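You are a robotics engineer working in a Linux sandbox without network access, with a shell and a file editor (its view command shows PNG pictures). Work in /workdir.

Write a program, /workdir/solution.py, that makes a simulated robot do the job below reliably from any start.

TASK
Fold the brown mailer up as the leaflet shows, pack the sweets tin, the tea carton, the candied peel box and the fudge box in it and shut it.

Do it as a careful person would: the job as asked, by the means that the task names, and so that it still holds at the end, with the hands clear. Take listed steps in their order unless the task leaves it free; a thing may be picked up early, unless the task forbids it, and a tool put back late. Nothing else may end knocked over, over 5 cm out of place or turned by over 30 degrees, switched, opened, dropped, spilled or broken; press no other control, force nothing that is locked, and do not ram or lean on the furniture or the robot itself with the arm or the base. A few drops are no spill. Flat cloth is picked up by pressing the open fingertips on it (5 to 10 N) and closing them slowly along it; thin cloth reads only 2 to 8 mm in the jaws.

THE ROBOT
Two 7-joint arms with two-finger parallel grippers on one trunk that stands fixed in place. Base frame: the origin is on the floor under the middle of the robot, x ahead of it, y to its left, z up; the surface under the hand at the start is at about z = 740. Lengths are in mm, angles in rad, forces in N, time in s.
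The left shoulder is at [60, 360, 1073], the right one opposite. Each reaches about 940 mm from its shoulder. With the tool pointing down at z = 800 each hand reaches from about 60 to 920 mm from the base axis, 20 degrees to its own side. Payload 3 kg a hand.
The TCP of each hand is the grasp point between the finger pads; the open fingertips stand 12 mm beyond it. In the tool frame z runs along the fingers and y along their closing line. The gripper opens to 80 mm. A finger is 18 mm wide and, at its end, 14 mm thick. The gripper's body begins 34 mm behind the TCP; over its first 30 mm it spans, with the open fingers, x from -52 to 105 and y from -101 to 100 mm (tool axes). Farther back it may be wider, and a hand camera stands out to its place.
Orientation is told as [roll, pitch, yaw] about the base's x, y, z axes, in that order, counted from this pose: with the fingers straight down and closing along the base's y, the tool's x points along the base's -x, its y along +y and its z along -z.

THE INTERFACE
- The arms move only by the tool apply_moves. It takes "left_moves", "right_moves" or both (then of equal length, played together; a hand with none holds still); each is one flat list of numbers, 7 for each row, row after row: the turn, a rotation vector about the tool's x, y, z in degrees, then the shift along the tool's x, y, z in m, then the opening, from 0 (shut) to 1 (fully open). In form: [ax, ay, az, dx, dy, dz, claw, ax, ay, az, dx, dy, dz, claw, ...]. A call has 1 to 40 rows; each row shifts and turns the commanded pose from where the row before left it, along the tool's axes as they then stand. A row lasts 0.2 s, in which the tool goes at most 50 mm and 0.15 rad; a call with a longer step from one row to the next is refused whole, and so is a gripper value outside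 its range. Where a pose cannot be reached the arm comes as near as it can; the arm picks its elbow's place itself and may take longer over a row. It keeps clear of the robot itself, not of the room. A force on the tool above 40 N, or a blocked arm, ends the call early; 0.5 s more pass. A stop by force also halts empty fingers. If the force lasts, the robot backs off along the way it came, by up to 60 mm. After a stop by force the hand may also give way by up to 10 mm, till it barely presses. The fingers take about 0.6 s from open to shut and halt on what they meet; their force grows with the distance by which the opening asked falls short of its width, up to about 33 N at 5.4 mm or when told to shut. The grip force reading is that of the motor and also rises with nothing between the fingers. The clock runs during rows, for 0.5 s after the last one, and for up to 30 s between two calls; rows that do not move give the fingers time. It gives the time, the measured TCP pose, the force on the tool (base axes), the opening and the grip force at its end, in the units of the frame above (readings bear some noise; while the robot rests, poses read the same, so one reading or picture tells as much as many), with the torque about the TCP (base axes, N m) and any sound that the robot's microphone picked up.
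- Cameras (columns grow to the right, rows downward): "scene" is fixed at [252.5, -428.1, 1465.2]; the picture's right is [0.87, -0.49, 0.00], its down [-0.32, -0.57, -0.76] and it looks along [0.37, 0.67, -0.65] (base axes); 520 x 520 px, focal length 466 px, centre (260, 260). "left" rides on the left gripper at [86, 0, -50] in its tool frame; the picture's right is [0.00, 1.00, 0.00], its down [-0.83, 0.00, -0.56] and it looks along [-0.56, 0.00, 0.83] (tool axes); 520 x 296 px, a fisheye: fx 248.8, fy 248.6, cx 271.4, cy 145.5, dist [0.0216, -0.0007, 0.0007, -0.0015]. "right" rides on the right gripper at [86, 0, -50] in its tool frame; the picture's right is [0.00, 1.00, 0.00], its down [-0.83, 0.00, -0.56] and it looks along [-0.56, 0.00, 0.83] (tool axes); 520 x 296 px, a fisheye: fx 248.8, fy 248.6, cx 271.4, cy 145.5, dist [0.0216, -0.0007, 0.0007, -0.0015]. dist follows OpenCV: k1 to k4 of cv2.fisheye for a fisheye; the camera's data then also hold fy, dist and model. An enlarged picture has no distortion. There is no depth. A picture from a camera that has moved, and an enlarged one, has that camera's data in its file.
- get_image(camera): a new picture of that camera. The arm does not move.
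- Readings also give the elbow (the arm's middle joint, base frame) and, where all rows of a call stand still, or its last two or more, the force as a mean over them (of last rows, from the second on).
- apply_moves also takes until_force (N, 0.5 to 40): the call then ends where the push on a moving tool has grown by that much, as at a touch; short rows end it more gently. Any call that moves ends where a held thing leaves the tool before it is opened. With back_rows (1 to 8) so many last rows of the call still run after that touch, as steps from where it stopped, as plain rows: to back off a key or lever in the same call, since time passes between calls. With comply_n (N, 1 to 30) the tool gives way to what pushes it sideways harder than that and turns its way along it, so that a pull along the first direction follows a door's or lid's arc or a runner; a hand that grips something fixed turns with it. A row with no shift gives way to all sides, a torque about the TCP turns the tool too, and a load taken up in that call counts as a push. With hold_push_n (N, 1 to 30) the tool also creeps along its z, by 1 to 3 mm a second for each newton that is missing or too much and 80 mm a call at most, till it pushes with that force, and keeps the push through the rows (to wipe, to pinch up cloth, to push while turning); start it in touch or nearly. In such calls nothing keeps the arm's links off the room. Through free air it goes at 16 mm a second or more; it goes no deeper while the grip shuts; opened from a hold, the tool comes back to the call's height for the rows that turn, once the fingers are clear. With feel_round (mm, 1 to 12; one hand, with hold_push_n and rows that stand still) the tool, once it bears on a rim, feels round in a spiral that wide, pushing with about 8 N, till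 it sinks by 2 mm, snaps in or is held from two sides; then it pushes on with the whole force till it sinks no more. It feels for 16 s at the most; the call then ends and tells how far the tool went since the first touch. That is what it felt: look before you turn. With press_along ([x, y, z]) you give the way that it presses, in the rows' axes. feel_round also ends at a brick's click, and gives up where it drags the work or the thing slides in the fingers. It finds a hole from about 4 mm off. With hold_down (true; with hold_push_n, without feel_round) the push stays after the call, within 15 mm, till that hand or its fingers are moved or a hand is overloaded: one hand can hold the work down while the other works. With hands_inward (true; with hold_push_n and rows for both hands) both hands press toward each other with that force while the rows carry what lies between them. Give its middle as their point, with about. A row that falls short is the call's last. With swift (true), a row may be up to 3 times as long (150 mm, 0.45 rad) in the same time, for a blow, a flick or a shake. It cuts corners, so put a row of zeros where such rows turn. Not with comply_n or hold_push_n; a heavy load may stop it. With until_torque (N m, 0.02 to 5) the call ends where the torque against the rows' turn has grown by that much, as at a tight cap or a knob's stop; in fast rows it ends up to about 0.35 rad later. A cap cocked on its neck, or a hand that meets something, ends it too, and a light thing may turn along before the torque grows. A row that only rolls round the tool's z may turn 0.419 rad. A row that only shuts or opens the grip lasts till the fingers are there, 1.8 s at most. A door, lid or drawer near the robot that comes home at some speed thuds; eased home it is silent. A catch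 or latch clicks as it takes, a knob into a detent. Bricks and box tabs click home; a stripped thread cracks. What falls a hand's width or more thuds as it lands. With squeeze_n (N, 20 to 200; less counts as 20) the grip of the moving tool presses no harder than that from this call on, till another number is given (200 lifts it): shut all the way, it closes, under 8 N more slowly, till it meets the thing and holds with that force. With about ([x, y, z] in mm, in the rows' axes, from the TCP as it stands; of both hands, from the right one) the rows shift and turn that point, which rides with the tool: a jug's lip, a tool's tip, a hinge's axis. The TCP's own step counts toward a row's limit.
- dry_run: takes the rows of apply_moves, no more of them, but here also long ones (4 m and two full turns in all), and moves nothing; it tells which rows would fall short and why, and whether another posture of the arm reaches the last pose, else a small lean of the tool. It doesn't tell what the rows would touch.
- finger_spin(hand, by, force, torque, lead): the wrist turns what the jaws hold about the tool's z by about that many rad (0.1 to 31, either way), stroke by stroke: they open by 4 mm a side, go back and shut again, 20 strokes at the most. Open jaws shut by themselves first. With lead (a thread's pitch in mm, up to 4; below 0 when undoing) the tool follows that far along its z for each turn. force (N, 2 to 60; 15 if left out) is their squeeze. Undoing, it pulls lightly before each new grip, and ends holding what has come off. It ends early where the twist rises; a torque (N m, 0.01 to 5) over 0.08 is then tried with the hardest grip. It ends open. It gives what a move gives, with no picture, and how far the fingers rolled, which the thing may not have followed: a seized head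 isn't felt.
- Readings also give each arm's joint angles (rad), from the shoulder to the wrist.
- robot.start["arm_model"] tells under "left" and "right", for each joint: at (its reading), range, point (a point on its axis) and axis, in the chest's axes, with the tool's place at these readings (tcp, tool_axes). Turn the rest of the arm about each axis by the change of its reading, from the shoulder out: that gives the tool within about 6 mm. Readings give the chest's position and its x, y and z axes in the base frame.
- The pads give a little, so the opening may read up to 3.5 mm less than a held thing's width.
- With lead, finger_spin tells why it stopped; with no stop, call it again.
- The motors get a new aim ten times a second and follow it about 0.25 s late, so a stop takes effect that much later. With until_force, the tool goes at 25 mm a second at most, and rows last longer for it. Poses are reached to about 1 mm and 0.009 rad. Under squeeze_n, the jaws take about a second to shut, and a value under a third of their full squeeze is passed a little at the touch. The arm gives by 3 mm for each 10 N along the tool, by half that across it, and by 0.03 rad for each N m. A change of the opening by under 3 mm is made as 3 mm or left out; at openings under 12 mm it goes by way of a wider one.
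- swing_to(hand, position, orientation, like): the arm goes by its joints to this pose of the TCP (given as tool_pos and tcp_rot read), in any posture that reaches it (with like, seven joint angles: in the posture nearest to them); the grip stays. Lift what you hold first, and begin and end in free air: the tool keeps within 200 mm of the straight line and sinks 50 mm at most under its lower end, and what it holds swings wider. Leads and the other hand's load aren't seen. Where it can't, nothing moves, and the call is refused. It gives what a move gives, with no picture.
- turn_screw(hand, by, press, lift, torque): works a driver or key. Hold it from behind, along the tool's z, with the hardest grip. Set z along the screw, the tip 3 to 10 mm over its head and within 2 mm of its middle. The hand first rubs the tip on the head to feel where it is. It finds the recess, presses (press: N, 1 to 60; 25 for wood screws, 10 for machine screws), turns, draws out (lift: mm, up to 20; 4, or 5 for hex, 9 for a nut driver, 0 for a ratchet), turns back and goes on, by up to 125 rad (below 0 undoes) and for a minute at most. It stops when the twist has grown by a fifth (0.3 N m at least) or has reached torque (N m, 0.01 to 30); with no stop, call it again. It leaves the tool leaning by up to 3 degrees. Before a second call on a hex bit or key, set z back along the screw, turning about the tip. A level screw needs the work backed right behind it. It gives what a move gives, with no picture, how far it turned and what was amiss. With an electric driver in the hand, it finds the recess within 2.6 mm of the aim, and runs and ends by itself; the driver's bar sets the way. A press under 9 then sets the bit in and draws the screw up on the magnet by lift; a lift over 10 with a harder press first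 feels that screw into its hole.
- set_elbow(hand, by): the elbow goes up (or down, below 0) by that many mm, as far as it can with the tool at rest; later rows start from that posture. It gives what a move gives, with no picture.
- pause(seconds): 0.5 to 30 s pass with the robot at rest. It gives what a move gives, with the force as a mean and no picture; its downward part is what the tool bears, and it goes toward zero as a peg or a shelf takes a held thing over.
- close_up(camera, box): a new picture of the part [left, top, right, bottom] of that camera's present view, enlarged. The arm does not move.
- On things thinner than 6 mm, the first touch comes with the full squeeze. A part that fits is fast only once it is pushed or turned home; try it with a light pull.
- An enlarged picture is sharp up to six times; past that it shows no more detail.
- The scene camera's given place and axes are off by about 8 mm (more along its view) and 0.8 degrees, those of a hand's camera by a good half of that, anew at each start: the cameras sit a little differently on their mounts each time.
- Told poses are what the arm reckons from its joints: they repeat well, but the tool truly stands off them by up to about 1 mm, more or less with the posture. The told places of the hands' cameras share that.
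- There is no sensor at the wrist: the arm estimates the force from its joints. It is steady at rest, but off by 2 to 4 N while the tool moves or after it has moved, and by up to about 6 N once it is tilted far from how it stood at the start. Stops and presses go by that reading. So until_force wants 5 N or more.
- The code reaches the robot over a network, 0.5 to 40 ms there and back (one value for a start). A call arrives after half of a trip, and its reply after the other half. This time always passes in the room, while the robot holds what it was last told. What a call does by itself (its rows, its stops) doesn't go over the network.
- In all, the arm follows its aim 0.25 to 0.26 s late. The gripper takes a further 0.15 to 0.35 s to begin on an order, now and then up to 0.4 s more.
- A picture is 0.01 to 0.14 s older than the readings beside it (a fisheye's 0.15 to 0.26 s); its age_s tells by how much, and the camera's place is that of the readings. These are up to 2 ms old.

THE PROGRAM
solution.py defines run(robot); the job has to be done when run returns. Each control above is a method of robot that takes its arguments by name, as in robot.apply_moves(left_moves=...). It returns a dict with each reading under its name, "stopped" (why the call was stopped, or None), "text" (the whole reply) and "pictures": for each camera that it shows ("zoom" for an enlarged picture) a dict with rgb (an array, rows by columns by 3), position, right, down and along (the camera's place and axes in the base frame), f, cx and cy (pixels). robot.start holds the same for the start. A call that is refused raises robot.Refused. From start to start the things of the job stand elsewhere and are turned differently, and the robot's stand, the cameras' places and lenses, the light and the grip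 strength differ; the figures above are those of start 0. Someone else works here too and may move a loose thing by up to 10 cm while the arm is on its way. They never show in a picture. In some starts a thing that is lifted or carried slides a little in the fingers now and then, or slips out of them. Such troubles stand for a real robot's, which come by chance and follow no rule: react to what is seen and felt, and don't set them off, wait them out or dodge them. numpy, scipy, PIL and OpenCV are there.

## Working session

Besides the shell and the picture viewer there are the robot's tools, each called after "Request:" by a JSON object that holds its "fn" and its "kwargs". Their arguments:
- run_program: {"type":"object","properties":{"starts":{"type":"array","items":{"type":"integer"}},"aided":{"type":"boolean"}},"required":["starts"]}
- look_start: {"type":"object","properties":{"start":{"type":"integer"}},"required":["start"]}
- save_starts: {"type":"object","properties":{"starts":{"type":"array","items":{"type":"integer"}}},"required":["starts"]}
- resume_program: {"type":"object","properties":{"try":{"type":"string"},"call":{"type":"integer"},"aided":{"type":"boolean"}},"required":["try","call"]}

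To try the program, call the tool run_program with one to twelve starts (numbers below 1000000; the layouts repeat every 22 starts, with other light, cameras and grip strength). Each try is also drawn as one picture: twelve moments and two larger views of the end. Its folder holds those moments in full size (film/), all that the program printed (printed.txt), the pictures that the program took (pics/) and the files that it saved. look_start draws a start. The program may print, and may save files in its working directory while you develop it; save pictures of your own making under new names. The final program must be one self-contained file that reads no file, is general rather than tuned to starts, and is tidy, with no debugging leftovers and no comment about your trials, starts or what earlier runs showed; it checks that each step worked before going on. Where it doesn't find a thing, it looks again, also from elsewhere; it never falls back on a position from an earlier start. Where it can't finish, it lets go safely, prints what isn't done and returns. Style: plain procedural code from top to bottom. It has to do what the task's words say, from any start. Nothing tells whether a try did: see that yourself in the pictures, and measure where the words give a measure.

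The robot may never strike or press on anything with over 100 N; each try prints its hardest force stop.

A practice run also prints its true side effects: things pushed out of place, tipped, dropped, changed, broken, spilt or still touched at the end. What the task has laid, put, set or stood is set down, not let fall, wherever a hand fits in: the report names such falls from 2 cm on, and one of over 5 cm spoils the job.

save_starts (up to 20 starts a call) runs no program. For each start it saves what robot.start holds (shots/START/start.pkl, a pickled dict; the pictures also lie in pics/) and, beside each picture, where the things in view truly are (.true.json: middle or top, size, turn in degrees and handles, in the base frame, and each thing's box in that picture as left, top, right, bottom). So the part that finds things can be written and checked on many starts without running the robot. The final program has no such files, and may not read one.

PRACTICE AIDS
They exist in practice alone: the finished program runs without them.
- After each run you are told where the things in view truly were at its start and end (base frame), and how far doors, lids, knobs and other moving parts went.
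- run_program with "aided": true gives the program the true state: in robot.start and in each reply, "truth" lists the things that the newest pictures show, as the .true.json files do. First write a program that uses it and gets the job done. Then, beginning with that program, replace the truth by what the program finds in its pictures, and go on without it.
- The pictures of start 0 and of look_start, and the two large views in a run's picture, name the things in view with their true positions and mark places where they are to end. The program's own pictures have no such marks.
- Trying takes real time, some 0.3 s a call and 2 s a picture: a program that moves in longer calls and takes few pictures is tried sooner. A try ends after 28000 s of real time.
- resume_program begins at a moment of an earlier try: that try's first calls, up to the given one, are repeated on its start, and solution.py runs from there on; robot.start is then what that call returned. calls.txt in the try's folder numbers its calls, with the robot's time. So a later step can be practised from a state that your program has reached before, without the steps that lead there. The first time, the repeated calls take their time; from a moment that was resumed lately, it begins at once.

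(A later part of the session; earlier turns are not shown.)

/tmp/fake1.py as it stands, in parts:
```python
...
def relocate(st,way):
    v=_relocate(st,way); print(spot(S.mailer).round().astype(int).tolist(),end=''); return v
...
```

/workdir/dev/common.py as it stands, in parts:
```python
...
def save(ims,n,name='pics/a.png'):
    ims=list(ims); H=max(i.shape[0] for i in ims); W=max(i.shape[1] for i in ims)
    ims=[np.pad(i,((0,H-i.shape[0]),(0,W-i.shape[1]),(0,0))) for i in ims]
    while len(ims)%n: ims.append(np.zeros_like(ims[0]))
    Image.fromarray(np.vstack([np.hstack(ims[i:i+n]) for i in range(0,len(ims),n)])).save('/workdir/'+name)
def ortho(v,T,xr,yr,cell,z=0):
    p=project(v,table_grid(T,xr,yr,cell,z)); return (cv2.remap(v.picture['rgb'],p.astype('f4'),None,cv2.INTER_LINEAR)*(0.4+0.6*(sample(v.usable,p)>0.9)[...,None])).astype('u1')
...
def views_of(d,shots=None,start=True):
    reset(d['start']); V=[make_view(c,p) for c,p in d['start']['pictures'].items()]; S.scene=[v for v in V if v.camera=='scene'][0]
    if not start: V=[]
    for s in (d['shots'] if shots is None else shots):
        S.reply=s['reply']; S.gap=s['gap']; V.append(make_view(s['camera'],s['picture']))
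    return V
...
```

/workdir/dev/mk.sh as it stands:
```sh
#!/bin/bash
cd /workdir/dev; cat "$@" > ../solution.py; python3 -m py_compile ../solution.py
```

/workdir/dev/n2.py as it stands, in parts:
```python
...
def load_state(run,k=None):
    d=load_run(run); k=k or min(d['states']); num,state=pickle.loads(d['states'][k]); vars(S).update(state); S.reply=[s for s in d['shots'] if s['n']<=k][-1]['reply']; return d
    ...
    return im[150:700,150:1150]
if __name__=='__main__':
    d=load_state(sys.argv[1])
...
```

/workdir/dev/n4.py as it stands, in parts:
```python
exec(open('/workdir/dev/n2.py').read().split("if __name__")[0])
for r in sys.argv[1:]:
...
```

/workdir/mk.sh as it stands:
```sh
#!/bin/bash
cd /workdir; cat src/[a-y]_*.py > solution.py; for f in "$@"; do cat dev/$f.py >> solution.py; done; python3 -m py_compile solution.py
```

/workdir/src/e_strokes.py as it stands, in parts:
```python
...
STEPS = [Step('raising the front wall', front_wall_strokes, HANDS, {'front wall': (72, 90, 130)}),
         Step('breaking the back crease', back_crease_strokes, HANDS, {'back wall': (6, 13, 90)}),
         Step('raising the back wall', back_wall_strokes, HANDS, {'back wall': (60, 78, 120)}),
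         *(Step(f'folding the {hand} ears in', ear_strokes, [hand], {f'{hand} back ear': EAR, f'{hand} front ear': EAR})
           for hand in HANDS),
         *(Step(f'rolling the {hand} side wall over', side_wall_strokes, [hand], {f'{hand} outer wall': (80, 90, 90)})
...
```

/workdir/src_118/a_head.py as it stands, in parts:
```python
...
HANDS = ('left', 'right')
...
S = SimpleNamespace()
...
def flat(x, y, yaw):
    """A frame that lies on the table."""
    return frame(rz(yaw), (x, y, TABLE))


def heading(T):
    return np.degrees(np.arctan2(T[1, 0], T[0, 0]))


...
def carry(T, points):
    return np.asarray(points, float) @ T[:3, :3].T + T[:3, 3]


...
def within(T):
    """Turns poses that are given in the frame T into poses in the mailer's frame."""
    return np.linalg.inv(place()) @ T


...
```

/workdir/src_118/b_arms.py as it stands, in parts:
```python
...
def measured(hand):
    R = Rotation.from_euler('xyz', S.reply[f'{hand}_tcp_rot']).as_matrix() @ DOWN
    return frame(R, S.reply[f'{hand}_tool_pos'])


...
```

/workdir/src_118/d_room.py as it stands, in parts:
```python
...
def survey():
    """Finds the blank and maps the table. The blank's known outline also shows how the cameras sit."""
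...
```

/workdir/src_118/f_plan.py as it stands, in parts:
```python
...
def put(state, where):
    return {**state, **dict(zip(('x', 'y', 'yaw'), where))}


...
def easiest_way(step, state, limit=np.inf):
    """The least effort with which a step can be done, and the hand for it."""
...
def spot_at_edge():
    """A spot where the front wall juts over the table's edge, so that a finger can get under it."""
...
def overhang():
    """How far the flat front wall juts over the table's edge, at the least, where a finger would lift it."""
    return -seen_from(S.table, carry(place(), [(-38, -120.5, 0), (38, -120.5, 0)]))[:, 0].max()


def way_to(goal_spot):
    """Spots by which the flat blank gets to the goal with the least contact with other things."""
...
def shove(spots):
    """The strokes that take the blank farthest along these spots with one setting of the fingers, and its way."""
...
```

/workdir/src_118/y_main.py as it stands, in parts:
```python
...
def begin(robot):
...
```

```bash
cd /workdir; cat > /tmp/d68.py <<'E'
exec(open('/workdir/dev/n2.py').read().split("if __name__")[0])
d=load_state('122_start68')
print('table',S.table[:3,3],heading(S.table))
t=spot_at_edge(); print(t, 'overhang now',overhang())
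m=S.mailer
for w in (t[0],(531,142,-90)):
    S.mailer=put(m,w); print(w,overhang(),easiest_way(STEPS[0],S.mailer))
S.mailer=m
w=way_to(t[0]); print(w)
st,way=shove(w); print(way[-1])
V=views_of(d,d['shots'][:5]); 
d=load_state('122_start68')
ims=[ortho(v,flat(0,0,0),(200,900),(-500,700),2) for v in V]
for im in ims:
    for vv in range(-500,700,8):
        p=carry(S.table,(0,vv,0)); i,j=int((p[0]-200)/2),int((p[1]+500)/2)
        if 0<=i<im.shape[0] and 0<=j<im.shape[1]: im[i,j]=(255,0,0)
save(ims,3)
print([v.camera for v in V])
E
python3 /tmp/d68.py; ls runs | grep -E 'start(2|24|46)$'
```

```text
table [421.5   0.  740. ] 0.0
(array([507., 140., -90.]), np.float64(1.1636483408206475)) overhang now -25.32428954864497
[507. 140. -90.] 35.0 (np.float64(0.8859269671599146), 'right')
(531, 142, -90) 11.0 (np.float64(0.7908628615703565), 'right')
[[553.91 150.65 -94.38]
 [544.5  148.52 -93.5 ]
 [535.11 146.39 -92.63]
 [525.72 144.26 -91.75]
 [516.35 142.13 -90.88]
 [507.   140.   -90.  ]]
[507. 140. -90.]
['scene', 'right', 'left', 'left', 'right', 'left', 'right', 'scene']
004_start2
005_start2
006_start2
007_start2
008_start2
009_start2
010_start2
011_start2
012_start2
013_start2
014_start2
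015_start2
016_start2
017_start2
018_start2
019_start2
020_start2
021_start2
022_start2
023_start2
024_start2
025_start2
026_start2
027_start2
028_start2
029_start2
030_start2
072_start2
074_start2
075_start2
100_start24
113_start46
116_start46
117_start46
```

View /workdir/pics/a.png

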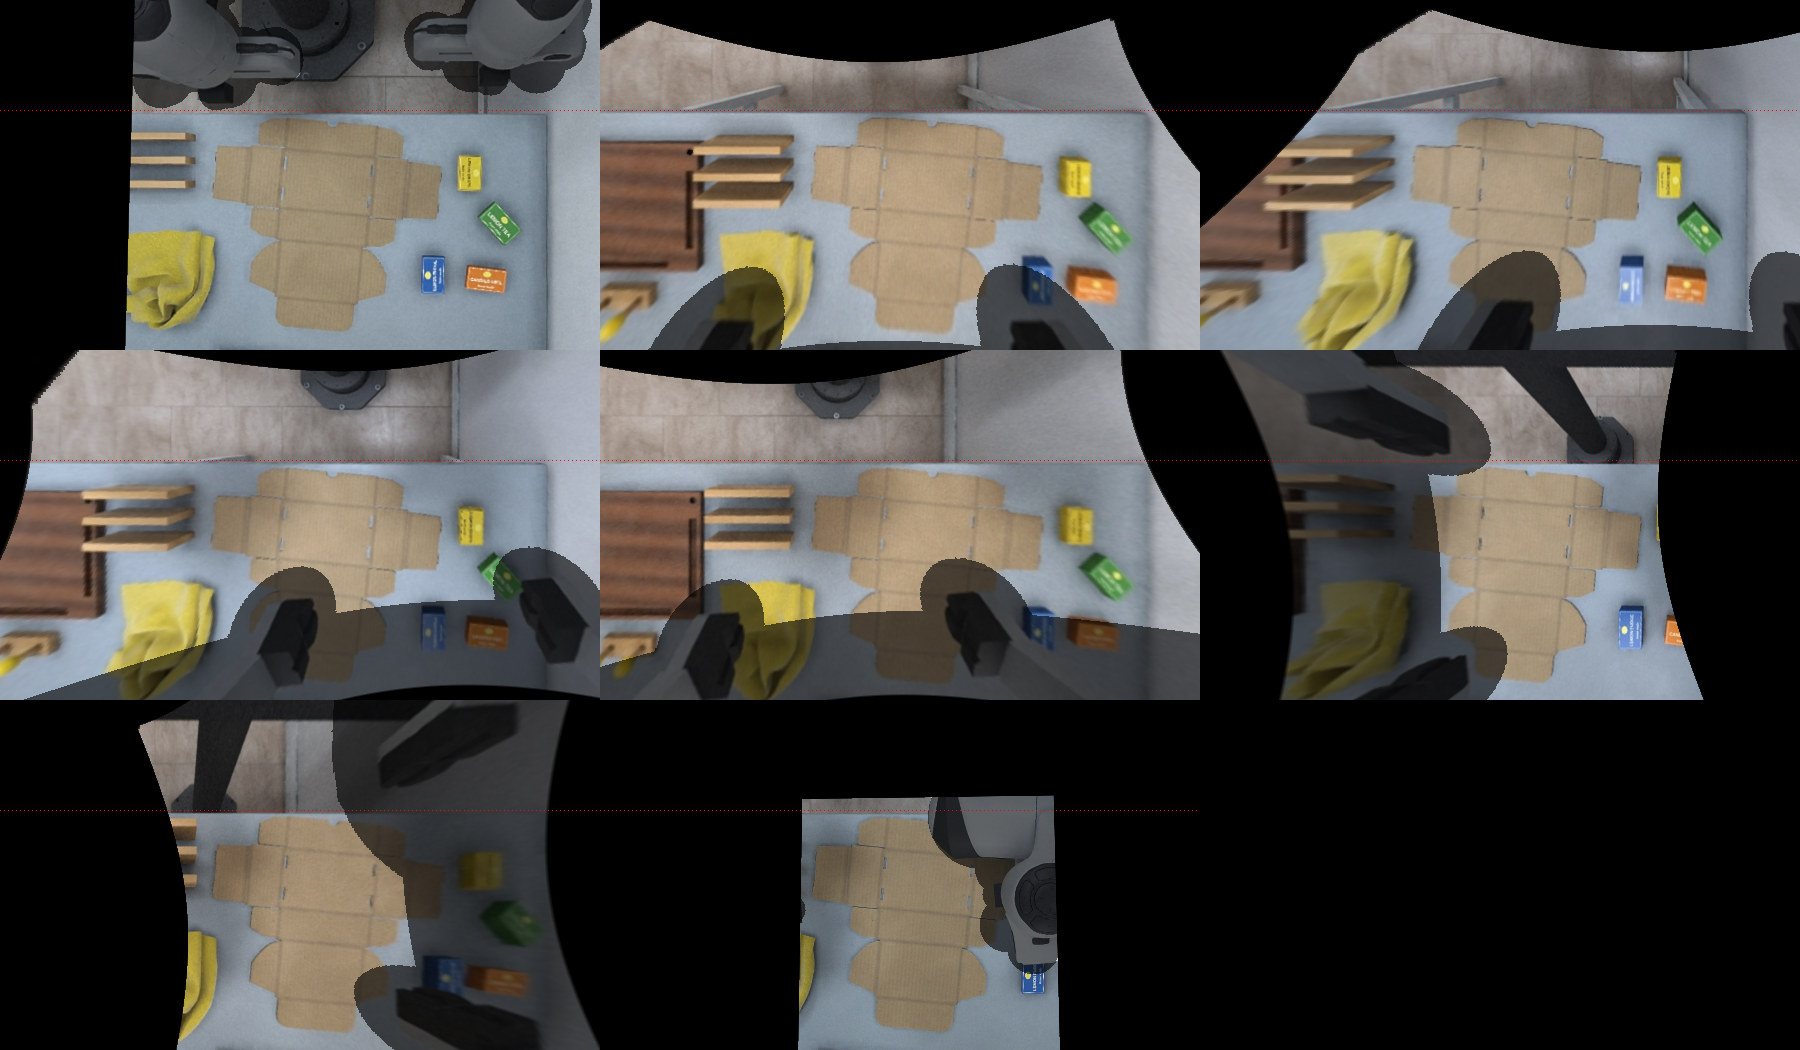

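```bash
cd /workdir; ./mk.sh; cat dev/seq.py dev/pp.py; python3 dev/seq.py 121_start68 0 140 | head -100; head -c 1500 runs/121_start68/calls.txt; ls runs/121_start68/film
```

```text
import sys,glob,os
run=sys.argv[1]; a,b=int(sys.argv[2]),int(sys.argv[3])
calls=[l.split() for l in open(f'runs/{run}/calls.txt')]
pics=sorted([os.path.basename(p)[:-4] for p in glob.glob(f'runs/{run}/pics/*.png') if not os.path.basename(p).startswith('000')], key=lambda p:int(p.split('_')[0]))
k=0;t=0;out=''
for c in calls:
    im=c[3] in('get_image','close_up')
    if a<=int(c[0])<=b:
        out+= f' <{pics[k]}>' + (f'\n{c[0]}@{c[1]}:' if c[3]=='close_up' else '') if im else f' {c[3][0].upper() if c[3][0]!="a" else ""}{float(c[1])-t:.1f}'
    k+=im; t=float(c[1])
print(out)
import sys,glob
from PIL import Image, ImageDraw
run=sys.argv[1]; names=sys.argv[2:]
W=Image.new('RGB',(1560,300*((len(names)+2)//3)))
for i,n in enumerate(names):
    im=Image.open(glob.glob(f'/workdir/runs/{run}/pics/{n}*.png')[0]).convert('RGB'); im.thumbnail((520,300)); ImageDraw.Draw(im).text((4,4),n,fill=(255,0,0)); W.paste(im,((i%3)*520,(i//3)*300))
W.save('/workdir/pics/a.png')
 S2.0 S1.8 P1.0 <004_left> <005_right> S3.1 S3.2 P1.0 <010_left> <011_right> <012_zoom>
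11@12.2: S6.2 1.7 S1.7 1.5 P1.0 <020_left> <021_right> 1.5 1.7 1.9 1.7 1.1 0.9 S1.5 1.7 S1.8 1.7 P1.0 <036_left> <037_right> <038_zoom>
32@40.8: S3.7 1.8 S1.4 1.7 P1.0 <045_left> <046_right> 1.5 1.8 1.9 1.7 1.1 0.9 S1.6 1.6 S1.7 1.5 P1.0 <061_left> <062_right> <063_zoom>
53@66.7: S4.6 1.7 S1.4 1.5 P1.0 <071_left> <072_right> 1.4 1.8 1.9 1.7 1.1 1.1 S1.6 1.7 S1.8 1.5 P1.0 <087_left> <088_right> <089_zoom>
74@93.7: S4.5 1.9 S1.4 1.6 P1.0 <096_left> <097_right> 1.4 1.8 1.9 1.7 1.1 0.9 S1.6 1.7 S1.8 1.5 P1.0 <112_left> <113_right> <114_zoom>
95@120.5: S3.8 1.8 S1.4 1.7 P1.0 <121_left> <122_right> 1.5 1.7 2.0 1.1 1.1 0.9 S1.6 1.7 S2.3 2.2 P1.0 <136_left> <137_right> <138_zoom>
116@147.4: S4.2 1.7 S1.4 1.7 P1.0 <145_left> <146_right> 1.4 1.8 1.9 1.1 1.1 0.9 S1.6 1.5 S1.8 1.6 P1.0 <160_left> <161_right> <162_zoom>
137@173.2:
1 2.0 s swing_to
2 3.8 s swing_to
3 4.8 s pause
4 4.8 s get_image
5 4.9 s get_image
6 8.0 s swing_to
7 11.2 s swing_to
8 12.2 s pause
9 12.2 s get_image
10 12.2 s get_image
11 12.2 s close_up
12 18.4 s swing_to
13 20.1 s apply_moves
14 21.8 s swing_to
15 23.3 s apply_moves
16 24.3 s pause
17 24.3 s get_image
18 24.3 s get_image
19 25.8 s apply_moves
20 27.5 s apply_moves
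21 29.4 s apply_moves
22 31.1 s apply_moves
23 32.2 s apply_moves
24 33.1 s apply_moves
25 34.6 s swing_to
26 36.3 s apply_moves
27 38.1 s swing_to
28 39.8 s apply_moves
29 40.8 s pause
30 40.8 s get_image
31 40.8 s get_image
32 40.8 s close_up
33 44.5 s swing_to
34 46.3 s apply_moves
35 47.7 s swing_to
36 49.4 s apply_moves
37 50.4 s pause
38 50.4 s get_image
39 50.4 s get_image
40 51.9 s apply_moves
41 53.7 s apply_moves
42 55.6 s apply_moves
43 57.3 s apply_moves
44 58.4 s apply_moves
45 59.3 s apply_moves
46 60.9 s swing_to
47 62.5 s apply_moves
48 64.2 s swing_to
49 65.7 s apply_moves
50 66.7 s pause
51 66.7 s get_image
52 66.7 s get_image
53 66.7 s close_up
54 71.3 s swing_to
55 73.0 s apply_moves
56 74.4 s swing_to
57 75.9 s apply_moves
58 76.9 s pause
59 76.9 s get_image
60 77.0 s get_image
61 78.4 s apply_moves
62 80.2 s apply_moves
63 82.1 s apply_moves
64 83.8 s apply_moves
65 84.9 s apply_moves
66 86.0 s apply_moves
67 87.6 s swing_to
68 89.3 s apply_moves
69 91.1 s swing_to
70 92.6 s apply_moves
71 93.6 s pause
72 93.6 s get_image
73 93.6 s get_image
74 93.7 s close_up
75 98.2 s swing_to
76 100.100_0s.png
01_18s.png
02_35s.png
03_46s.png
04_57s.png
05_77s.png
06_88s.png
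07_106s.png
08_118s.png
09_132s.png
10_161s.png
11_173s.png
```

```bash
cd /workdir; python3 dev/pp.py 121_start68 020_left 021_right 038_zoom 036_left 037_right 063_zoom 045_left 046_right 089_zoom 145_left 146_right 162_zoom; sed -n 1,140p src/e_strokes.py
```

```text
# ---------------------------------------------------------------- strokes

def reach(hand, pose):
    """The stroke that brings a hand in from wherever it is."""
    return Stroke({hand: [pose]}, None)


def go(hand, step, *poses, **options):
    """A stroke of one hand, step mm a row."""
    return Stroke({hand: list(poses)}, step, **options)


def legs(strokes):
    """For each stroke that brings a hand in, by its number: the hand and all of its way from there on."""
    found, latest = {}, {}
    for i, stroke in enumerate(strokes):
        for hand, path in stroke.paths.items():
            if not stroke.step:
                found[i] = latest[hand] = hand, []
            latest[hand][1].extend(path)
    return found


def perform(stroke):
    spin = min(0.14, stroke.step / 100)
    hand, path = next(iter(stroke.paths.items()))
    try:
        if move(stroke.paths, stroke.step, spin, stroke.limit):
            raise Trouble(f'the {hand} hand has met something')
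    except Slip:
        if stroke.holds:
            raise
        done = np.argmin([np.linalg.norm((pose.T - here(hand).T)[:3, 3]) for pose in path])
        move({name: poses[min(done, len(poses) - 1):] for name, poses in stroke.paths.items()}, stroke.step, spin)
    opening = S.reply[f'{hand}_opening']
    if stroke.holds and not stroke.holds[0] < opening < stroke.holds[1]:
        raise Trouble(f'the {hand} fingers stand {opening:.1f} mm apart')
    if stroke.pause:
        wait(stroke.pause)


def play(strokes, company=True):
    """Plays strokes. Just before the first touch, it makes sure that the mailer is still in its place."""
    ways, rise, S.clicks = legs(strokes), dict.fromkeys(HANDS, 0), 0
    first = next(i for i, stroke in enumerate(strokes) if stroke.step)
    for i, stroke in enumerate(strokes):
        if i == first:
            confirm()
        if not stroke.step:
            stage(*ways[i], company)
        elif not (stroke.till_click and S.clicks > 1):
            perform(stroke._replace(paths={hand: [shifted(pose, z=rise[hand]) for pose in path]
                                           for hand, path in stroke.paths.items()}))
        if stroke.feels:
            rise = {hand: np.clip(measured(hand)[2, 3] - TABLE - 12, 0, 1.5) + 1.1 for hand in HANDS}


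def back_off():
    """Sets what is held down on the table or lets go of the card, and draws the hands back along their fingers."""
    for hand in (S.working, OTHER[S.working]):
        for _ in range(2):
            try:
                if S.holding == hand:
                    S.holding = None
                    if S.reply[f'{hand}_opening'] > 15:
                        if seen_from(S.table, S.aim[hand][:3, 3])[0] < 30:
                            move({hand: [S.source]}, 25)
                        move({hand: [shifted(here(hand), z=20 - here(hand).T[2, 3])]}, 3, touch=6)
                        grip(hand, min(80, S.reply[f'{hand}_opening'] + 7))
                if S.aim[hand][2, 3] < TABLE + 228:
                    if S.reply[f'{hand}_opening'] > S.gap[hand] + 1:
                        grip(hand, min(80, S.reply[f'{hand}_opening'] + 16))
                    move({hand: [backed(here(hand), 60)]}, 15)
                break
            except Trouble as trouble:
                print(f'While drawing back: {trouble}.')


def hinge(end, radius, angle):
    """Where the outer face of the front (end -1) or back wall (end 1) is, in y and z, so far from its crease."""
    c, s = cs(angle)
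    return end * (59 + radius * c + 1.5 * s), 1.5 + radius * s - 1.5 * c


def press_down(hand, pose, pull=0):
    return [reach(hand, shifted(pose, z=80)), go(hand, 25, shifted(pose, z=5)),
            go(hand, 3, shifted(pose, 0, -pull, -5))]


def lift_off(hand, pose):
    return [go(hand, 30, shifted(pose, z=80))]


def take_hold(hand, pose, gap=50, holds=CARD):
    return [reach(hand, opened(backed(pose, 65), gap)), go(hand, 30, opened(pose, gap)),
            go(hand, 30, pose, pose, holds=holds)]


def let_go(hand, pose, gap=45):
    pose = opened(pose, gap)
    return [go(hand, 30, pose, pose, backed(pose, 65))]


def on_flap(hand):
    """Open fingertips on the flat side flap, to hold the mailer in place."""
    return tips(SIDE[hand] * 200, 0, 0.5, SIDE[hand] * 90, gap=80)


def front_wall_strokes(hand, state):
    """One hand holds the base down. The other lifts the front wall where it juts over the table's edge."""
    other = OTHER[hand]
    hold = tips(SIDE[other] * 25, 20, 6.7, 180, -24, gap=80)

    def finger(angle, feed=0):
        lean = np.interp(angle, (0, 60, 130), (12, 15, 32))
        c, s = cs(lean)
        y, z = np.add(hinge(-1, 61.5 - feed, angle), (12 * s, -12 * c)) if angle < 90 - lean else hinge(-1, 49.5, angle)
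        return tips(SIDE[hand] * 38, y - 9 * c, z - 9 * s, 0, lean)

    now = state.get('front wall', 0)
    if now < 25:
        beside = shifted(finger(0, -6), z=-1)
        above = shifted(beside, 0, -6, 90)
        start = [go(hand, 25, shifted(beside, 0, -4, 17)), go(hand, 4, beside),
                 go(hand, 2, finger(0, 2), finger(6, 4), finger(15, 4)), go(hand, 4, finger(25, 4), finger(35, 4))]
    else:
        above, start = shifted(finger(now), 0, -25, 80), [go(hand, 25, shifted(finger(now), 0, -15))]
    rising = [finger(angle, np.interp(angle, (45, 85), (4, 0))) for angle in range(45, 146, 10) if angle > now]
    return [reach(hand, above), *press_down(other, hold, 2), *start, go(hand, 8, *rising, finger(148)),
            go(hand, 3, finger(158), pause=4),
            go(hand, 15, *map(finger, range(150, 69, -20))), *lift_off(other, hold), *lift_off(hand, finger(70))]


def front_grip(hand, angle=90, x=55, height=44):
    """The fingers on the upper part of the raised front wall."""
    c, s = cs(angle)
    return tips(SIDE[hand] * x, -59 - height * c, 1.5 + height * s, SIDE[hand] * 90, 90 - angle, SIDE[hand] * 20)
```

View /workdir/pics/a.png

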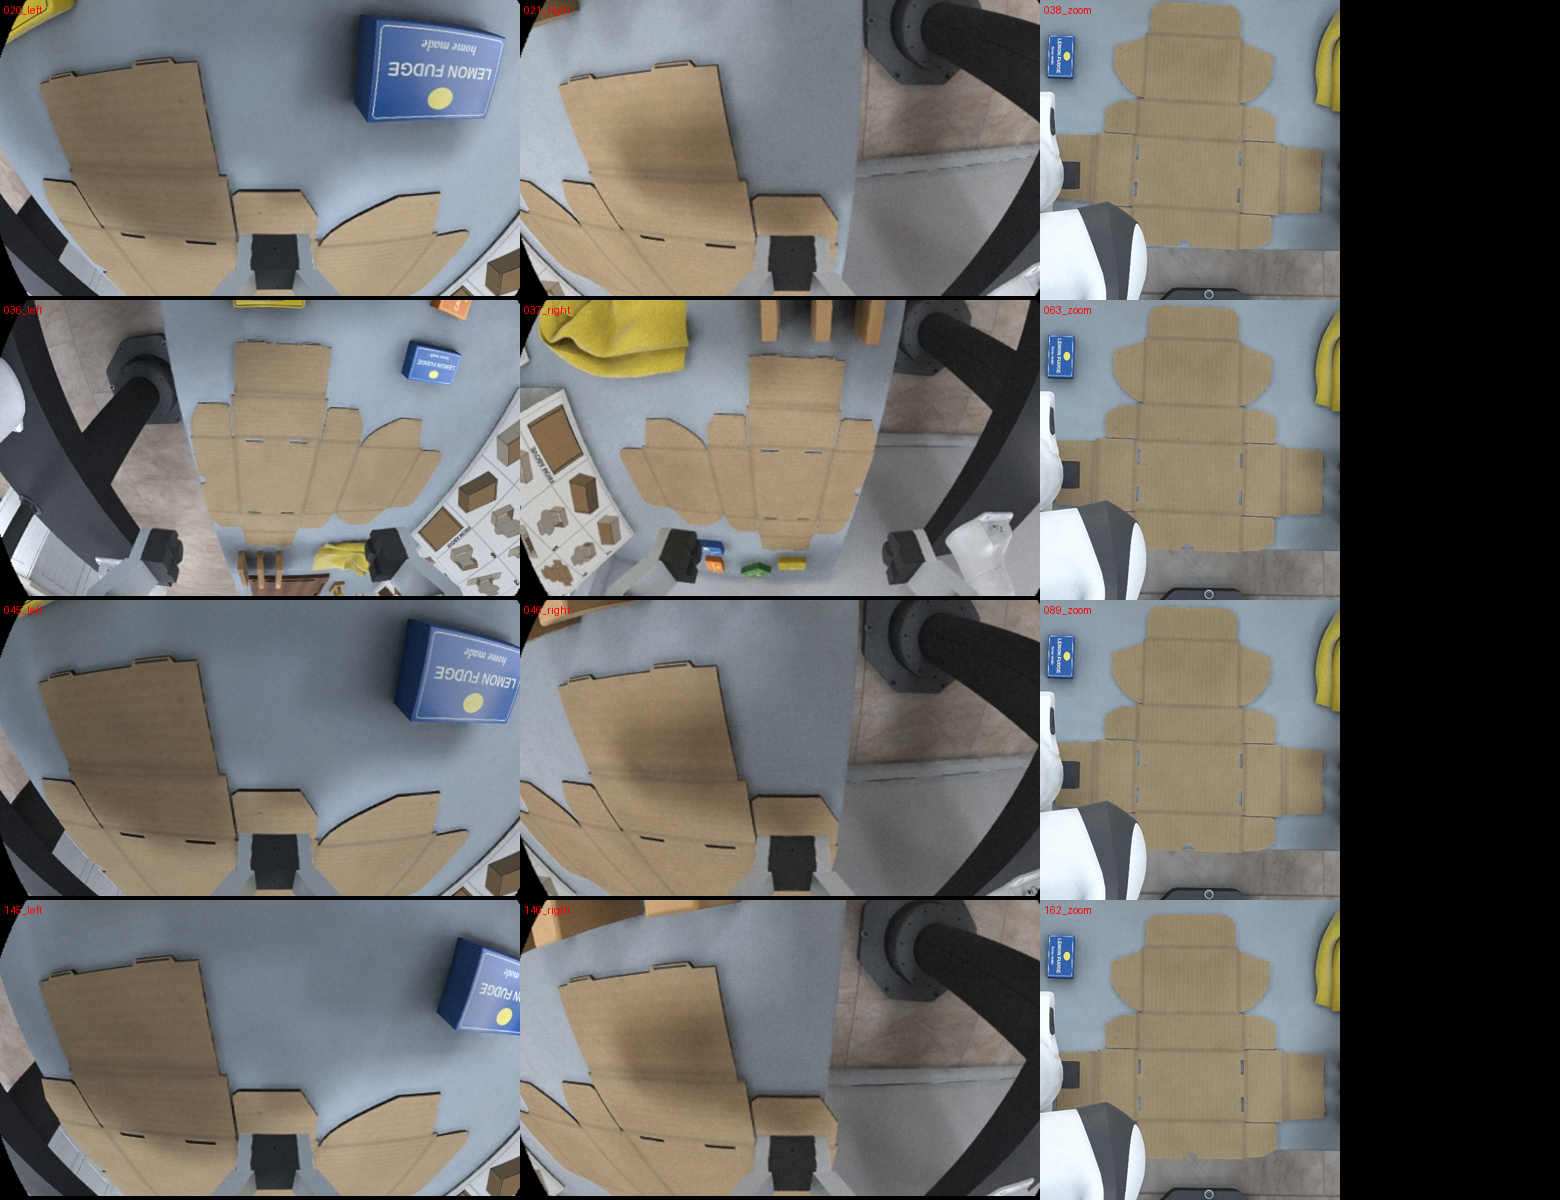

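```bash
cd /workdir; cat dev/s_sh.py; grep -n "CORNER" -A2 src/a_head.py; cat > dev/s_sh2.py <<'E'

def main(robot):
    begin(robot)
    survey()
    S.robot.states[S.robot.n] = pickle.dumps((0, {k: v for k, v in vars(S).items() if k not in ('robot', 'reply', 'source')}))
    strokes, way = shove(way_to(spot_at_edge()[0]))
    global perform
    _p = perform
    def perform(stroke):
        _p(stroke)
        print({h: (stroke.paths[h][-1].T[:3, 3] + 12 * stroke.paths[h][-1].T[:3, 2]).round(1).tolist() for h in stroke.paths})
        print('   ', {h: ((within(measured(h))[:3, 3] + 12 * within(measured(h))[:3, 2]).round(1).tolist(), S.reply[h + '_force']) for h in HANDS})
    relocate(strokes, way)
    st('end')
E
./mk.sh tail0 res s_sh2
```

```text
def main(robot):
    begin(robot)
    survey()
    strokes, way = shove(way_to(spot_at_edge()[0])); print(way[-1])
    _p = perform
    def perf(stroke):
        _p(stroke); st(stroke.step); print('   ', [(t['centre'], t['yaw']) for k, t in S.robot.truth.items() if k in ('brown mailer', 'holder side')])
    globals()['perform'] = perf
    relocate(strokes, way)
62:CORNERS = {'front': ((153.7, -75.7), -45), 'back': ((153.7, 75.7), 45), 'tuck': ((87.7, 252.2), 45)}
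63:CORNER_PAIRS = [('front', 'back'), ('back', 'front'), ('front', 'tuck'), ('tuck', 'front')]
64-# What the opening reads with one layer of card in the fingers, and with a side wall that is rolled over.
65-CARD, DOUBLE_WALL = (1.2, 5.5), (7, 20)
```

Request:
{"fn": "run_program", "kwargs": {"starts": [68], "aided": true}}

```text
start 68: the program ran to its end; ended at 42 s after 35 calls; force stops 0; side effects: none; picture: runs/123_start68/film.png
truly, at the start (base frame, mm): brown mailer middle [563.0, 153.0, 741.0], turned -95.0 degrees; sweets tin middle [544.0, 437.0, 750.0], turned -1.0 degrees; brown mailer inside top [567.0, 153.0, 743.0], turned -95.0 degrees; tea carton middle [644.0, 496.0, 750.0], turned 43.0 degrees; candied peel box middle [753.0, 469.0, 749.0], turned 83.0 degrees; fudge box middle [745.0, 365.0, 750.0], turned 179.0 degrees; brown mailer right front ear middle [464.0, 46.0, 741.0], turned to -0.0 degrees (shut 90.0, open 0.0); brown mailer front wall middle [474.0, 161.0, 741.0], turned to 0.0 degrees (shut 90.0, open 0.0); brown mailer right outer wall middle [552.0, 29.0, 741.0], turned to -0.0 degrees (shut 90.0, open 0.0); brown mailer left front ear middle [485.0, 277.0, 741.0], turned to -0.0 degrees (shut 90.0, open 0.0); brown mailer right wall top middle [549.0, -6.0, 741.0], turned to 0.0 degrees (shut 90.0, open 0.0); brown mailer right inner wall middle [546.0, -40.0, 741.0], turned to 0.0 degrees (shut 90.0, open 0.0); brown mailer left inner wall middle [581.0, 347.0, 741.0], turned to 0.0 degrees (shut 90.0, open 0.0); brown mailer left wall top middle [578.0, 313.0, 741.0], turned to 0.0 degrees (shut 90.0, open 0.0); brown mailer left outer wall middle [575.0, 278.0, 741.0], turned to -0.0 degrees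 (shut 90.0, open 0.0); holder side middle [475.0, -185.0, 766.0], turned -90.0 degrees
truly, at the end (base frame, mm): brown mailer middle [560.0, 153.0, 742.0], turned -94.0 degrees; sweets tin middle [544.0, 437.0, 750.0], turned -1.0 degrees; brown mailer inside top [564.0, 152.0, 743.0], turned -94.0 degrees; tea carton middle [644.0, 496.0, 750.0], turned 43.0 degrees; candied peel box middle [753.0, 469.0, 749.0], turned 83.0 degrees; fudge box middle [745.0, 365.0, 750.0], turned 179.0 degrees; holder side middle [567.0, -185.0, 766.0], turned -90.0 degrees; holder side middle [521.0, -185.0, 766.0], turned -90.0 degrees; brown mailer right inner wall middle [546.0, -41.0, 742.0], turned to 0.0 degrees (shut 90.0, open 0.0); brown mailer left inner wall middle [575.0, 346.0, 742.0], turned to -0.0 degrees (shut 90.0, open 0.0); brown mailer left wall top middle [573.0, 312.0, 742.0], turned to 0.2 degrees (shut 90.0, open 0.0); holder side middle [475.0, -185.0, 766.0], turned -90.0 degrees; brown mailer right wall top middle [548.0, -7.0, 742.0], turned to 0.0 degrees (shut 90.0, open 0.0); brown mailer left outer wall middle [570.0, 277.0, 742.0], turned to -0.0 degrees (shut 90.0, open 0.0); brown mailer right outer wall middle [551.0, 28.0, 742.0], turned to 0.0 degrees (shut 90.0, open 0.0); brown mailer left front ear middle [480.0, 275.0, 742.0], turned to 0.0 degrees (shut 90.0, open 0.0)
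truly, parts that move: brown mailer right front ear turns from 90 (shut) to 0 (open) degrees: -0 at the start, -0 to -0 on the way, 0 at the end; brown mailer front wall turns from 90 (shut) to 0 (open) degrees: 0 at the start, 0 to 0 on the way, 0 at the end; brown mailer right outer wall turns from 90 (shut) to 0 (open) degrees: -0 at the start, -0 to -0 on the way, 0 at the end; brown mailer left front ear turns from 90 (shut) to 0 (open) degrees: -0 at the start, -0 to -0 on the way, 0 at the end; brown mailer right wall top turns from 90 (shut) to 0 (open) degrees: 0 at the start, 0 to 0 on the way, 0 at the end; brown mailer right inner wall turns from 90 (shut) to 0 (open) degrees: 0 at the start, 0 to 0 on the way, 0 at the end; brown mailer left inner wall turns from 90 (shut) to 0 (open) degrees: 0 at the start, 0 to 0 on the way, -0 at the end; brown mailer left wall top turns from 90 (shut) to 0 (open) degrees: 0 at the start, 0 to 0.2 on the way, 0.2 at the end
[11] survey (563.3,152.7,-95.3)   | off 0.2,0.3,-0.3 {'swe': (545, 437, 179), 'tea': (645, 496, 43), 'can': (755, 468, 83), 'fud': (746, 364, 179)}
{'left': [-163.6, 85.6, 3.0], 'right': [163.6, -85.6, 3.0]}
    {'left': ([-163.7, 85.6, 3.4], [-0.6, -1.1, 0.9]), 'right': ([163.5, -85.5, 3.0], [-1.2, -0.2, 0.5])}
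{'left': [-163.6, 85.6, -1.0], 'right': [163.6, -85.6, -1.0]}
    {'left': ([-163.4, 85.7, -0.9], [-0.4, -0.7, 0.5]), 'right': ([163.4, -85.5, 0.9], [-2.4, -0.9, 5.3])}
{'left': [-153.7, 75.7, 1.1], 'right': [153.7, -75.7, 2.0]}
    {'left': ([-153.2, 75.7, 1.2], [-1.0, 0.2, -1.0]), 'right': ([153.6, -75.7, 1.7], [-1.5, 0.2, -0.3])}
{'left': [-142.1, 6.5, 1.1], 'right': [177.8, -116.1, 2.0]}
    {'left': ([-141.8, 6.2, 1.6], [0.9, 0.0, -1.0]), 'right': ([177.8, -116.0, 1.9], [-0.6, 0.9, 0.2])}
{'left': [-147.5, 10.9, 11.1], 'right': [183.2, -120.6, 12.0]}
    {'left': ([-147.4, 10.3, 10.3], [-0.9, -0.9, -1.7]), 'right': ([183.0, -120.0, 12.2], [-1.1, 0.6, -1.0])}
{'left': [-147.5, 10.9, 71.1], 'right': [183.2, -120.6, 72.0]}
    {'left': ([-147.6, 10.5, 70.4], [-0.2, 0.5, -2.4]), 'right': ([183.1, -120.7, 71.1], [-0.9, 0.1, 0.1])}
[32] q0.80 [560. 152. -94.]   | off 0.9,0.3,-0.5
[end 35] l[-206 -29 220] F[ 0 -1 -2] o79.6 | r[233 5 220] F[ 1 -1 0] o80.0 | M(-0.9,-0.3,0.5) 
real 81 cpu 9 clock 40.8
```

```bash
cd /workdir; sed -n 140,215p src/e_strokes.py; grep -n "def outcomes" -B32 -A22 src/e_strokes.py; grep -n "^def move" -B40 -A48 src/b_arms.py
```

```text
def slide_grip(hand):
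    """The fingers on the front wall; once the box is packed, on a side wall and leaning away from the lid's flaps."""
    return tips(SIDE[hand] * 88.5, -30, 48, 0, 32) if S.packed else front_grip(hand, 90, 25)


def slide_strokes(hand, spots):
    """Draws the mailer along the table by one of its walls."""
    poses = [moved(within(flat(*where)) @ tilt(S.mailer), slide_grip(hand)) for where in spots]
    gap, holds = (34, DOUBLE_WALL) if S.packed else (40, CARD)
    return [*take_hold(hand, poses[0], gap, holds), go(hand, 20, *poses, holds=holds), *let_go(hand, poses[-1], 30)]


def back_crease_strokes(hand, state):
    """Breaks the back crease by tipping the base up. That lifts the lid enough for a finger to get under it."""
    other, side = OTHER[hand], SIDE[hand]
    hold = tips(side * 55, 137, 5.8, side * 90, 0, side * 18, 80)
    tipped = [moved(pivot((0, 59, 1.5), rx(-angle)), front_grip(other, np.interp(angle, (0, 40, 60), (90, 76, 74))))
              for angle in np.linspace(0, 58, 7)]
    return [*press_down(hand, hold, 2), *take_hold(other, tipped[0]),
            go(other, 15, *tipped[1:], pause=3, holds=CARD), go(other, 15, *tipped[:0:-1], holds=CARD),
            *let_go(other, tipped[1]), *lift_off(hand, hold)]


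def back_wall_strokes(hand, state):
    """One hand holds the base flat. The other gets under the lid's rim and takes the back wall well past upright."""
    other, side, now = OTHER[hand], SIDE[hand], state.get('back wall', 0)

    def finger(y, z, lean=0):
        c, s = cs(lean)
        return tips(side * 30, y + 9 * c, z - 9 * s, 0, -lean)

    def under_rim(angle):
        y, z = hinge(1, 232, angle)
        low = np.interp(angle, (8, 15, 35, 60), (20, 20, 12, 16))
        return finger(y, max(4, z - low), np.interp(angle, (10, 40), (0, 8)))

    behind = [finger(*hinge(1, radius, angle), lean) for radius, angle, lean in (
        (220, 72, 8), (217, 90, 8), (217, 105, 10), (215, 118, 20), (200, 128, 28), (140, 133, 28), (85, 136, 28),
        (85, 141, 25))]
    first = finger(302, 4) if now < 25 else shifted(under_rim(now), 0, 20, -12)
    rising = [under_rim(angle) for angle in (5, 10, 15, 20, 25, 30, 37, 45, 55, 65) if angle > now or now < 25]
    return [*press_down(other, on_flap(other)),
            reach(hand, shifted(first, 0, -8, 100)), go(hand, 35, shifted(first, z=76), first),
            go(hand, 12, *rising, under_rim(75)), go(hand, 22, *behind[1:-1]), go(hand, 5, behind[-1], pause=4),
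            go(hand, 30, *behind[-3::-1]), *lift_off(hand, behind[0]), *lift_off(other, on_flap(other))]


def ear_pose(side, end, angle, wall, radius, z, yaw, lean, roll, gap):
    """One finger of the hand against the outer face of an ear that is folded to this angle."""
    R = rz(side * yaw) @ rx(lean) @ ry(-side * roll) @ rz(90) @ DOWN
    (c, s), (ca, sa) = cs(wall), cs(angle)
    up, out, across = np.array([(0, end * c, s), (0, end * s, -c), (side, 0, 0)])
    normal = sa * across + ca * out
    facing = normal @ R
    point = (side * 90, end * 59, 0) + radius * (ca * across - sa * out) + (z - 1.5) * up
    point += normal * (1.5 + 9 * abs(facing[0]) + 7 * abs(facing[1]) + 8 * max(0, facing[2]))
    point[2] = z
    return Pose(frame(R, point - R[:, 1] * np.sign(R[:2, 1] @ (side, 1)) * (gap / 2 + 7) - 12 * R[:, 2]), gap)


def back_ear_strokes(hand):
    side = SIDE[hand]

    def finger(angle):
        return ear_pose(side, 1, angle, *(np.interp(angle, (-20, 20, 40, 60, 80, 100, 135), values) for values in (
            (77, 88, 88, 86, 84, 82, 80), (46, 44, 44, 44, 44, 44, 44), (35, 36, 37, 37, 37, 37, 36),
            (60, 54, 45, 34, 28, 22, 15), (33, 32, 30, 25, 20, 15, 14), (-2, -6, -10, -17, -18, -17, -15))), 80)

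    return [reach(hand, shifted(finger(-20), side * 60, 0, 110)), go(hand, 40, shifted(finger(-20), side * 22, 0, 40)),
            go(hand, 15, finger(-20)), go(hand, 11, *map(finger, (*range(-10, 41, 10), *range(55, 136, 16))), pause=4),
            go(hand, 20, *map(finger, (120, 103, 87, 70)), backed(finger(70), 60))]


def front_ear_strokes(hand):
391-            go(hand, 8, *bending[1:], *closing, pause=1, limit=16), *lift_off(hand, home), *lift_off(other, hold)]
392-
393-
394-# The leaflet's steps: how each is done, which hands can do it, and the creases that it folds.
395-EAR = 71, 80, 135
396-STEPS = [Step('raising the front wall', front_wall_strokes, HANDS, {'front wall': (72, 90, 130)}),
397-         Step('breaking the back crease', back_crease_strokes, HANDS, {'back wall': (6, 13, 90)}),
398-         Step('raising the back wall', back_wall_strokes, HANDS, {'back wall': (60, 78, 120)}),
399-         *(Step(f'folding the {hand} ears in', ear_strokes, [hand], {f'{hand} back ear': EAR, f'{hand} front ear': EAR})
400-           for hand in HANDS),
401-         *(Step(f'rolling the {hand} side wall over', side_wall_strokes, [hand], {f'{hand} outer wall': (80, 90, 90)})
402-           for hand in HANDS),
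403-         Step('packing the goods', filling_strokes, HANDS, {}),
404-         *(Step(f'folding the {hand} wing', wing_strokes, [hand], {f'{hand} wing': (85, 94, 130)}) for hand in HANDS),
405-         Step('folding the tuck', tuck_strokes, HANDS, {'tuck': (36, 52, 110)}),
406-         Step('shutting the lid', lid_strokes, HANDS, {'lid': (84, 90, 90), 'tuck': (75, 90, 99)})]
407-
408-
409-def side_wall(hand, *angles):
410-    return dict(zip((f'{hand} outer wall', f'{hand} wall top', f'{hand} inner wall'), angles))
411-
412-
413-def after(step, state):
414-    """The state in which a step should leave the mailer. A side wall holds its ears and their walls square."""
415-    state = {**state, **{crease: usual for crease, (_, usual, _) in step.creases.items()}}
416-    if step.strokes is side_wall_strokes:
417-        hand = step.hands[0]
418-        state.update({**side_wall(hand, 90, 80, 100), f'{hand} back ear': 90, f'{hand} front ear': 90,
419-                      'front wall': 89, 'back wall': 90})
420-    return state
421-
422-
423:def outcomes(step):
424-    """The states in which a step may have left the mailer. A side wall that is not latched springs half open."""
425-    states = [after(step, S.mailer), S.mailer]
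426-    if step.strokes is side_wall_strokes and S.clicks < 2:
427-        states += [{**S.mailer, **side_wall(step.hands[0], 50, *bends)} for bends in ((37, 9), (40, 36), (52, 56))]
428-    return states
429-
430-
431-def held_square(state):
432-    """The creases that latched side walls hold, so that their angles need no fitting."""
433-    hands = [hand for hand in HANDS if state.get(f'{hand} wall top', 0) > 60 and state[f'{hand} outer wall'] > 80]
434-    parts = [f'{hand} {part}' for hand in hands for part in ('outer wall', 'front ear', 'back ear')]
435-    return parts + ['front wall', 'back wall'] * (len(hands) == 2)
140-                 (depth(*arm_balls(hand, shape)) / 15) ** 2)
141-        worst = np.maximum(worst, sum(costs))
142-    return worst
143-
144-
145-def ranked_postures(hand, path, mailer=None, company=True):
146-    """The postures in which the arm can begin a path, each with its strain, the easiest first."""
147-    poses = dense([moved(place(mailer), pose) for pose in path])
148-    joints = postures(hand, poses[0].T)
149-    if not len(joints):
150-        return []
151-    costs = strain(hand, joints, poses, crowding(hand, mailer, company))
152-    return sorted(zip(costs, joints), key=lambda option: option[0])
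153-
154-
155-def ease(hand, path, mailer=None, company=True):
156-    options = ranked_postures(hand, path, mailer, company)
157-    return options[0][0] if options else np.inf
158-
159-
160-def measured(hand):
161-    R = Rotation.from_euler('xyz', S.reply[f'{hand}_tcp_rot']).as_matrix() @ DOWN
162-    return frame(R, S.reply[f'{hand}_tool_pos'])
163-
164-
165-def here(hand):
166-    """The pose that the hand was last told, in the mailer's frame."""
167-    return Pose(within(S.aim[hand]), S.gap[hand])
168-
169-
170-def wait(seconds):
171-    S.reply = S.robot.pause(seconds=seconds)
172-
173-
174-def row(a, b):
175-    change = np.linalg.inv(a.T) @ b.T
176-    spin = Rotation.from_matrix(change[:3, :3]).as_rotvec(degrees=True)
177-    return [float(v) for v in (*spin, *change[:3, 3] / 1000, np.clip(b.gap / 80, 0, 1))]
178-
179-
180:def move(paths, step=40, spin=0.14, touch=None):
181-    """Takes hands along their paths together, step mm a row. With touch (N), tells whether one met something."""
182-    poses = {hand: [Pose(S.aim[hand], S.gap[hand])] for hand in paths}
183-    for i in range(max(map(len, paths.values()))):
184-        goals = {hand: moved(place(), path[min(i, len(path) - 1)]) for hand, path in paths.items()}
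185-        count = max(steps_between(poses[hand][-1].T, goals[hand].T, step, spin) for hand in paths)
186-        for hand in paths:
187-            poses[hand] += between(poses[hand][-1], goals[hand], count)
188-    S.working = hand
189-    for first in range(0, len(poses[hand]) - 1, 40):
190-        part = {hand: poses[hand][first:first + 41] for hand in paths}
191-        rows = {f'{hand}_moves': sum(map(row, part[hand], part[hand][1:]), []) for hand in paths}
192-        S.reply = S.robot.apply_moves(**rows, **({'until_force': touch} if touch else {}))
193-        S.clicks += str(S.reply.get('heard')).count('click')
194-        for hand in paths:
195-            S.aim[hand], S.gap[hand] = part[hand][-1]
196-        if S.reply['stopped']:
197-            return halt(part)
198-        for hand in paths:
199-            short = np.linalg.norm(measured(hand)[:3, 3] - S.aim[hand][:3, 3])
200-            if short > 6 + 0.7 * np.linalg.norm(S.reply[f'{hand}_force']):
201-                S.aim[hand] = measured(hand)
202-                raise Trouble(f'the {hand} hand fell short by {short:.0f} mm')
203-    return False
204-
205-
206-def halt(poses):
207-    """Takes note of where a call was stopped. A touch that was asked for is no trouble."""
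208-    why = S.reply['stopped']
209-    touched = 'as was asked' in why
210-    for hand in HANDS:
211-        S.aim[hand] = measured(hand)
212-        if hand in poses:
213-            nearest = min(dense(poses[hand], 0.5), key=lambda p: np.linalg.norm((p.T - S.aim[hand])[:3, 3]))
214-            S.gap[hand] = nearest.gap
215-            if touched:
216-                S.aim[hand] = nearest.T
217-    if touched:
218-        return True
219-    raise (Slip if 'left the tool' in why else Trouble)(why.split(';')[0])
220-
221-
222-def grip(hand, gap=0):
223-    """Opens or shuts the fingers in place. Gives the opening that they reach."""
224-    move({hand: [opened(here(hand), gap)] * 2})
225-    return S.reply[f'{hand}_opening']
226-
227-
228-def climb(hand, joints, T, heights):
```

```bash
cd /workdir; python3 dev/seq.py 121_start75 60 140; ls runs/121_start75/film; grep -n "def tilt" -A32 src/a_head.py
```

```text
 <075_left> <076_right> <077_zoom>
62@98.5: S8.9 P1.0 <081_left> <082_right> 1.3 1.3 S2.7 1.4 1.0 1.6 2.9 P3.5 2.7 1.9 1.1 S1.9 1.4 S2.8 P1.0 <102_left> <103_right> <104_zoom>
84@137.0: S4.7 1.1 P1.0 <109_left> <110_right> 1.4 1.3 S4.4 1.9 1.3 6.3 1.3 1.3 1.6 S1.7 1.5 S4.2 1.7 P1.0 <128_left> <129_right> <130_zoom>
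106@174.7: S26.1 1.5 S3.8 2.0 S1.2 2.4 P1.0 <141_left> <142_right> 2.3 S4.3 S2.8 P1.0 <148_left> <149_right> <150_zoom>
122@223.2:
00_0s.png
01_21s.png
02_34s.png
03_54s.png
04_65s.png
05_81s.png
06_96s.png
07_121s.png
08_136s.png
09_162s.png
10_196s.png
11_223s.png
180:def tilt(state):
181-    """While the back crease is only a little bent, the lid stays on the table and the base tips up instead."""
182-    angle = state.get('back wall', 0)
183-    return pivot((0, 59, 1.5), rx(-angle * (angle < 25)))
184-
185-
186-def pieces(state):
187-    """The frames of a thing's flat pieces. A state holds its name, its place and its creases' angles."""
188-    root = frame(rz(state['yaw']), (state['x'], state['y'], TABLE + state.get('z', 0)))
189-    if state['name'] in GOODS:
190-        return {state['name']: root}
191-    frames = {}
192-    for name, (parent, point, axis, _) in PANELS.items():
193-        frames[name] = frames[parent] if parent else root @ tilt(state)
194-        if state.get(name):
195-            frames[name] = frames[name] @ pivot((*point, 1.5), turn((*axis, 0), state[name]))
196-    return frames
197-
198-
199-def place(state=None):
200-    """The frame under a thing; the mailer's if none is named."""
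201-    state = state or S.mailer
202-    return flat(state['x'], state['y'], state['yaw'])
203-
204-
205-def surface(state, spacing=14):
206-    """Points spread over a thing's flat pieces."""
207-    clouds = []
208-    for name, T in pieces(state).items():
209-        piece = SLABS[name]
210-        low, high = piece.corners.min(0), piece.corners.max(0)
211-        inner = np.mgrid[low[0]:high[0]:spacing, low[1]:high[1]:spacing].reshape(2, -1).T
212-        inner = inner[(inner @ piece.normals.T < piece.limits).all(1)]
```

```bash
cd /workdir; python3 - <<'E'
from PIL import Image
R='runs/121_start75/'
names=['pics/102_left','pics/103_right','pics/104_zoom','film/09_162s','pics/128_left','pics/129_right','pics/130_zoom','film/10_196s']
W=Image.new('RGB',(2080,1040))
for i,n in enumerate(names):
    im=Image.open(R+n+'.png').convert('RGB'); im.thumbnail((520,520)); W.paste(im,((i%4)*520,(i//4)*520))
W.save('pics/a.png')
E
sed -n 84,106p runs/121_start75/calls.txt | tr '\n' ';'
```

```text
84 137.0 s close_up;85 141.7 s swing_to;86 142.8 s apply_moves;87 143.8 s pause;88 143.8 s get_image;89 143.8 s get_image;90 145.2 s apply_moves;91 146.5 s apply_moves;92 150.9 s swing_to;93 152.8 s apply_moves;94 154.1 s apply_moves;95 160.4 s apply_moves;96 161.7 s apply_moves;97 163.0 s apply_moves;98 164.6 s apply_moves;99 166.3 s swing_to;100 167.8 s apply_moves;101 172.0 s swing_to;102 173.7 s apply_moves;103 174.7 s pause;104 174.7 s get_image;105 174.7 s get_image;106 174.7 s close_up;
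```

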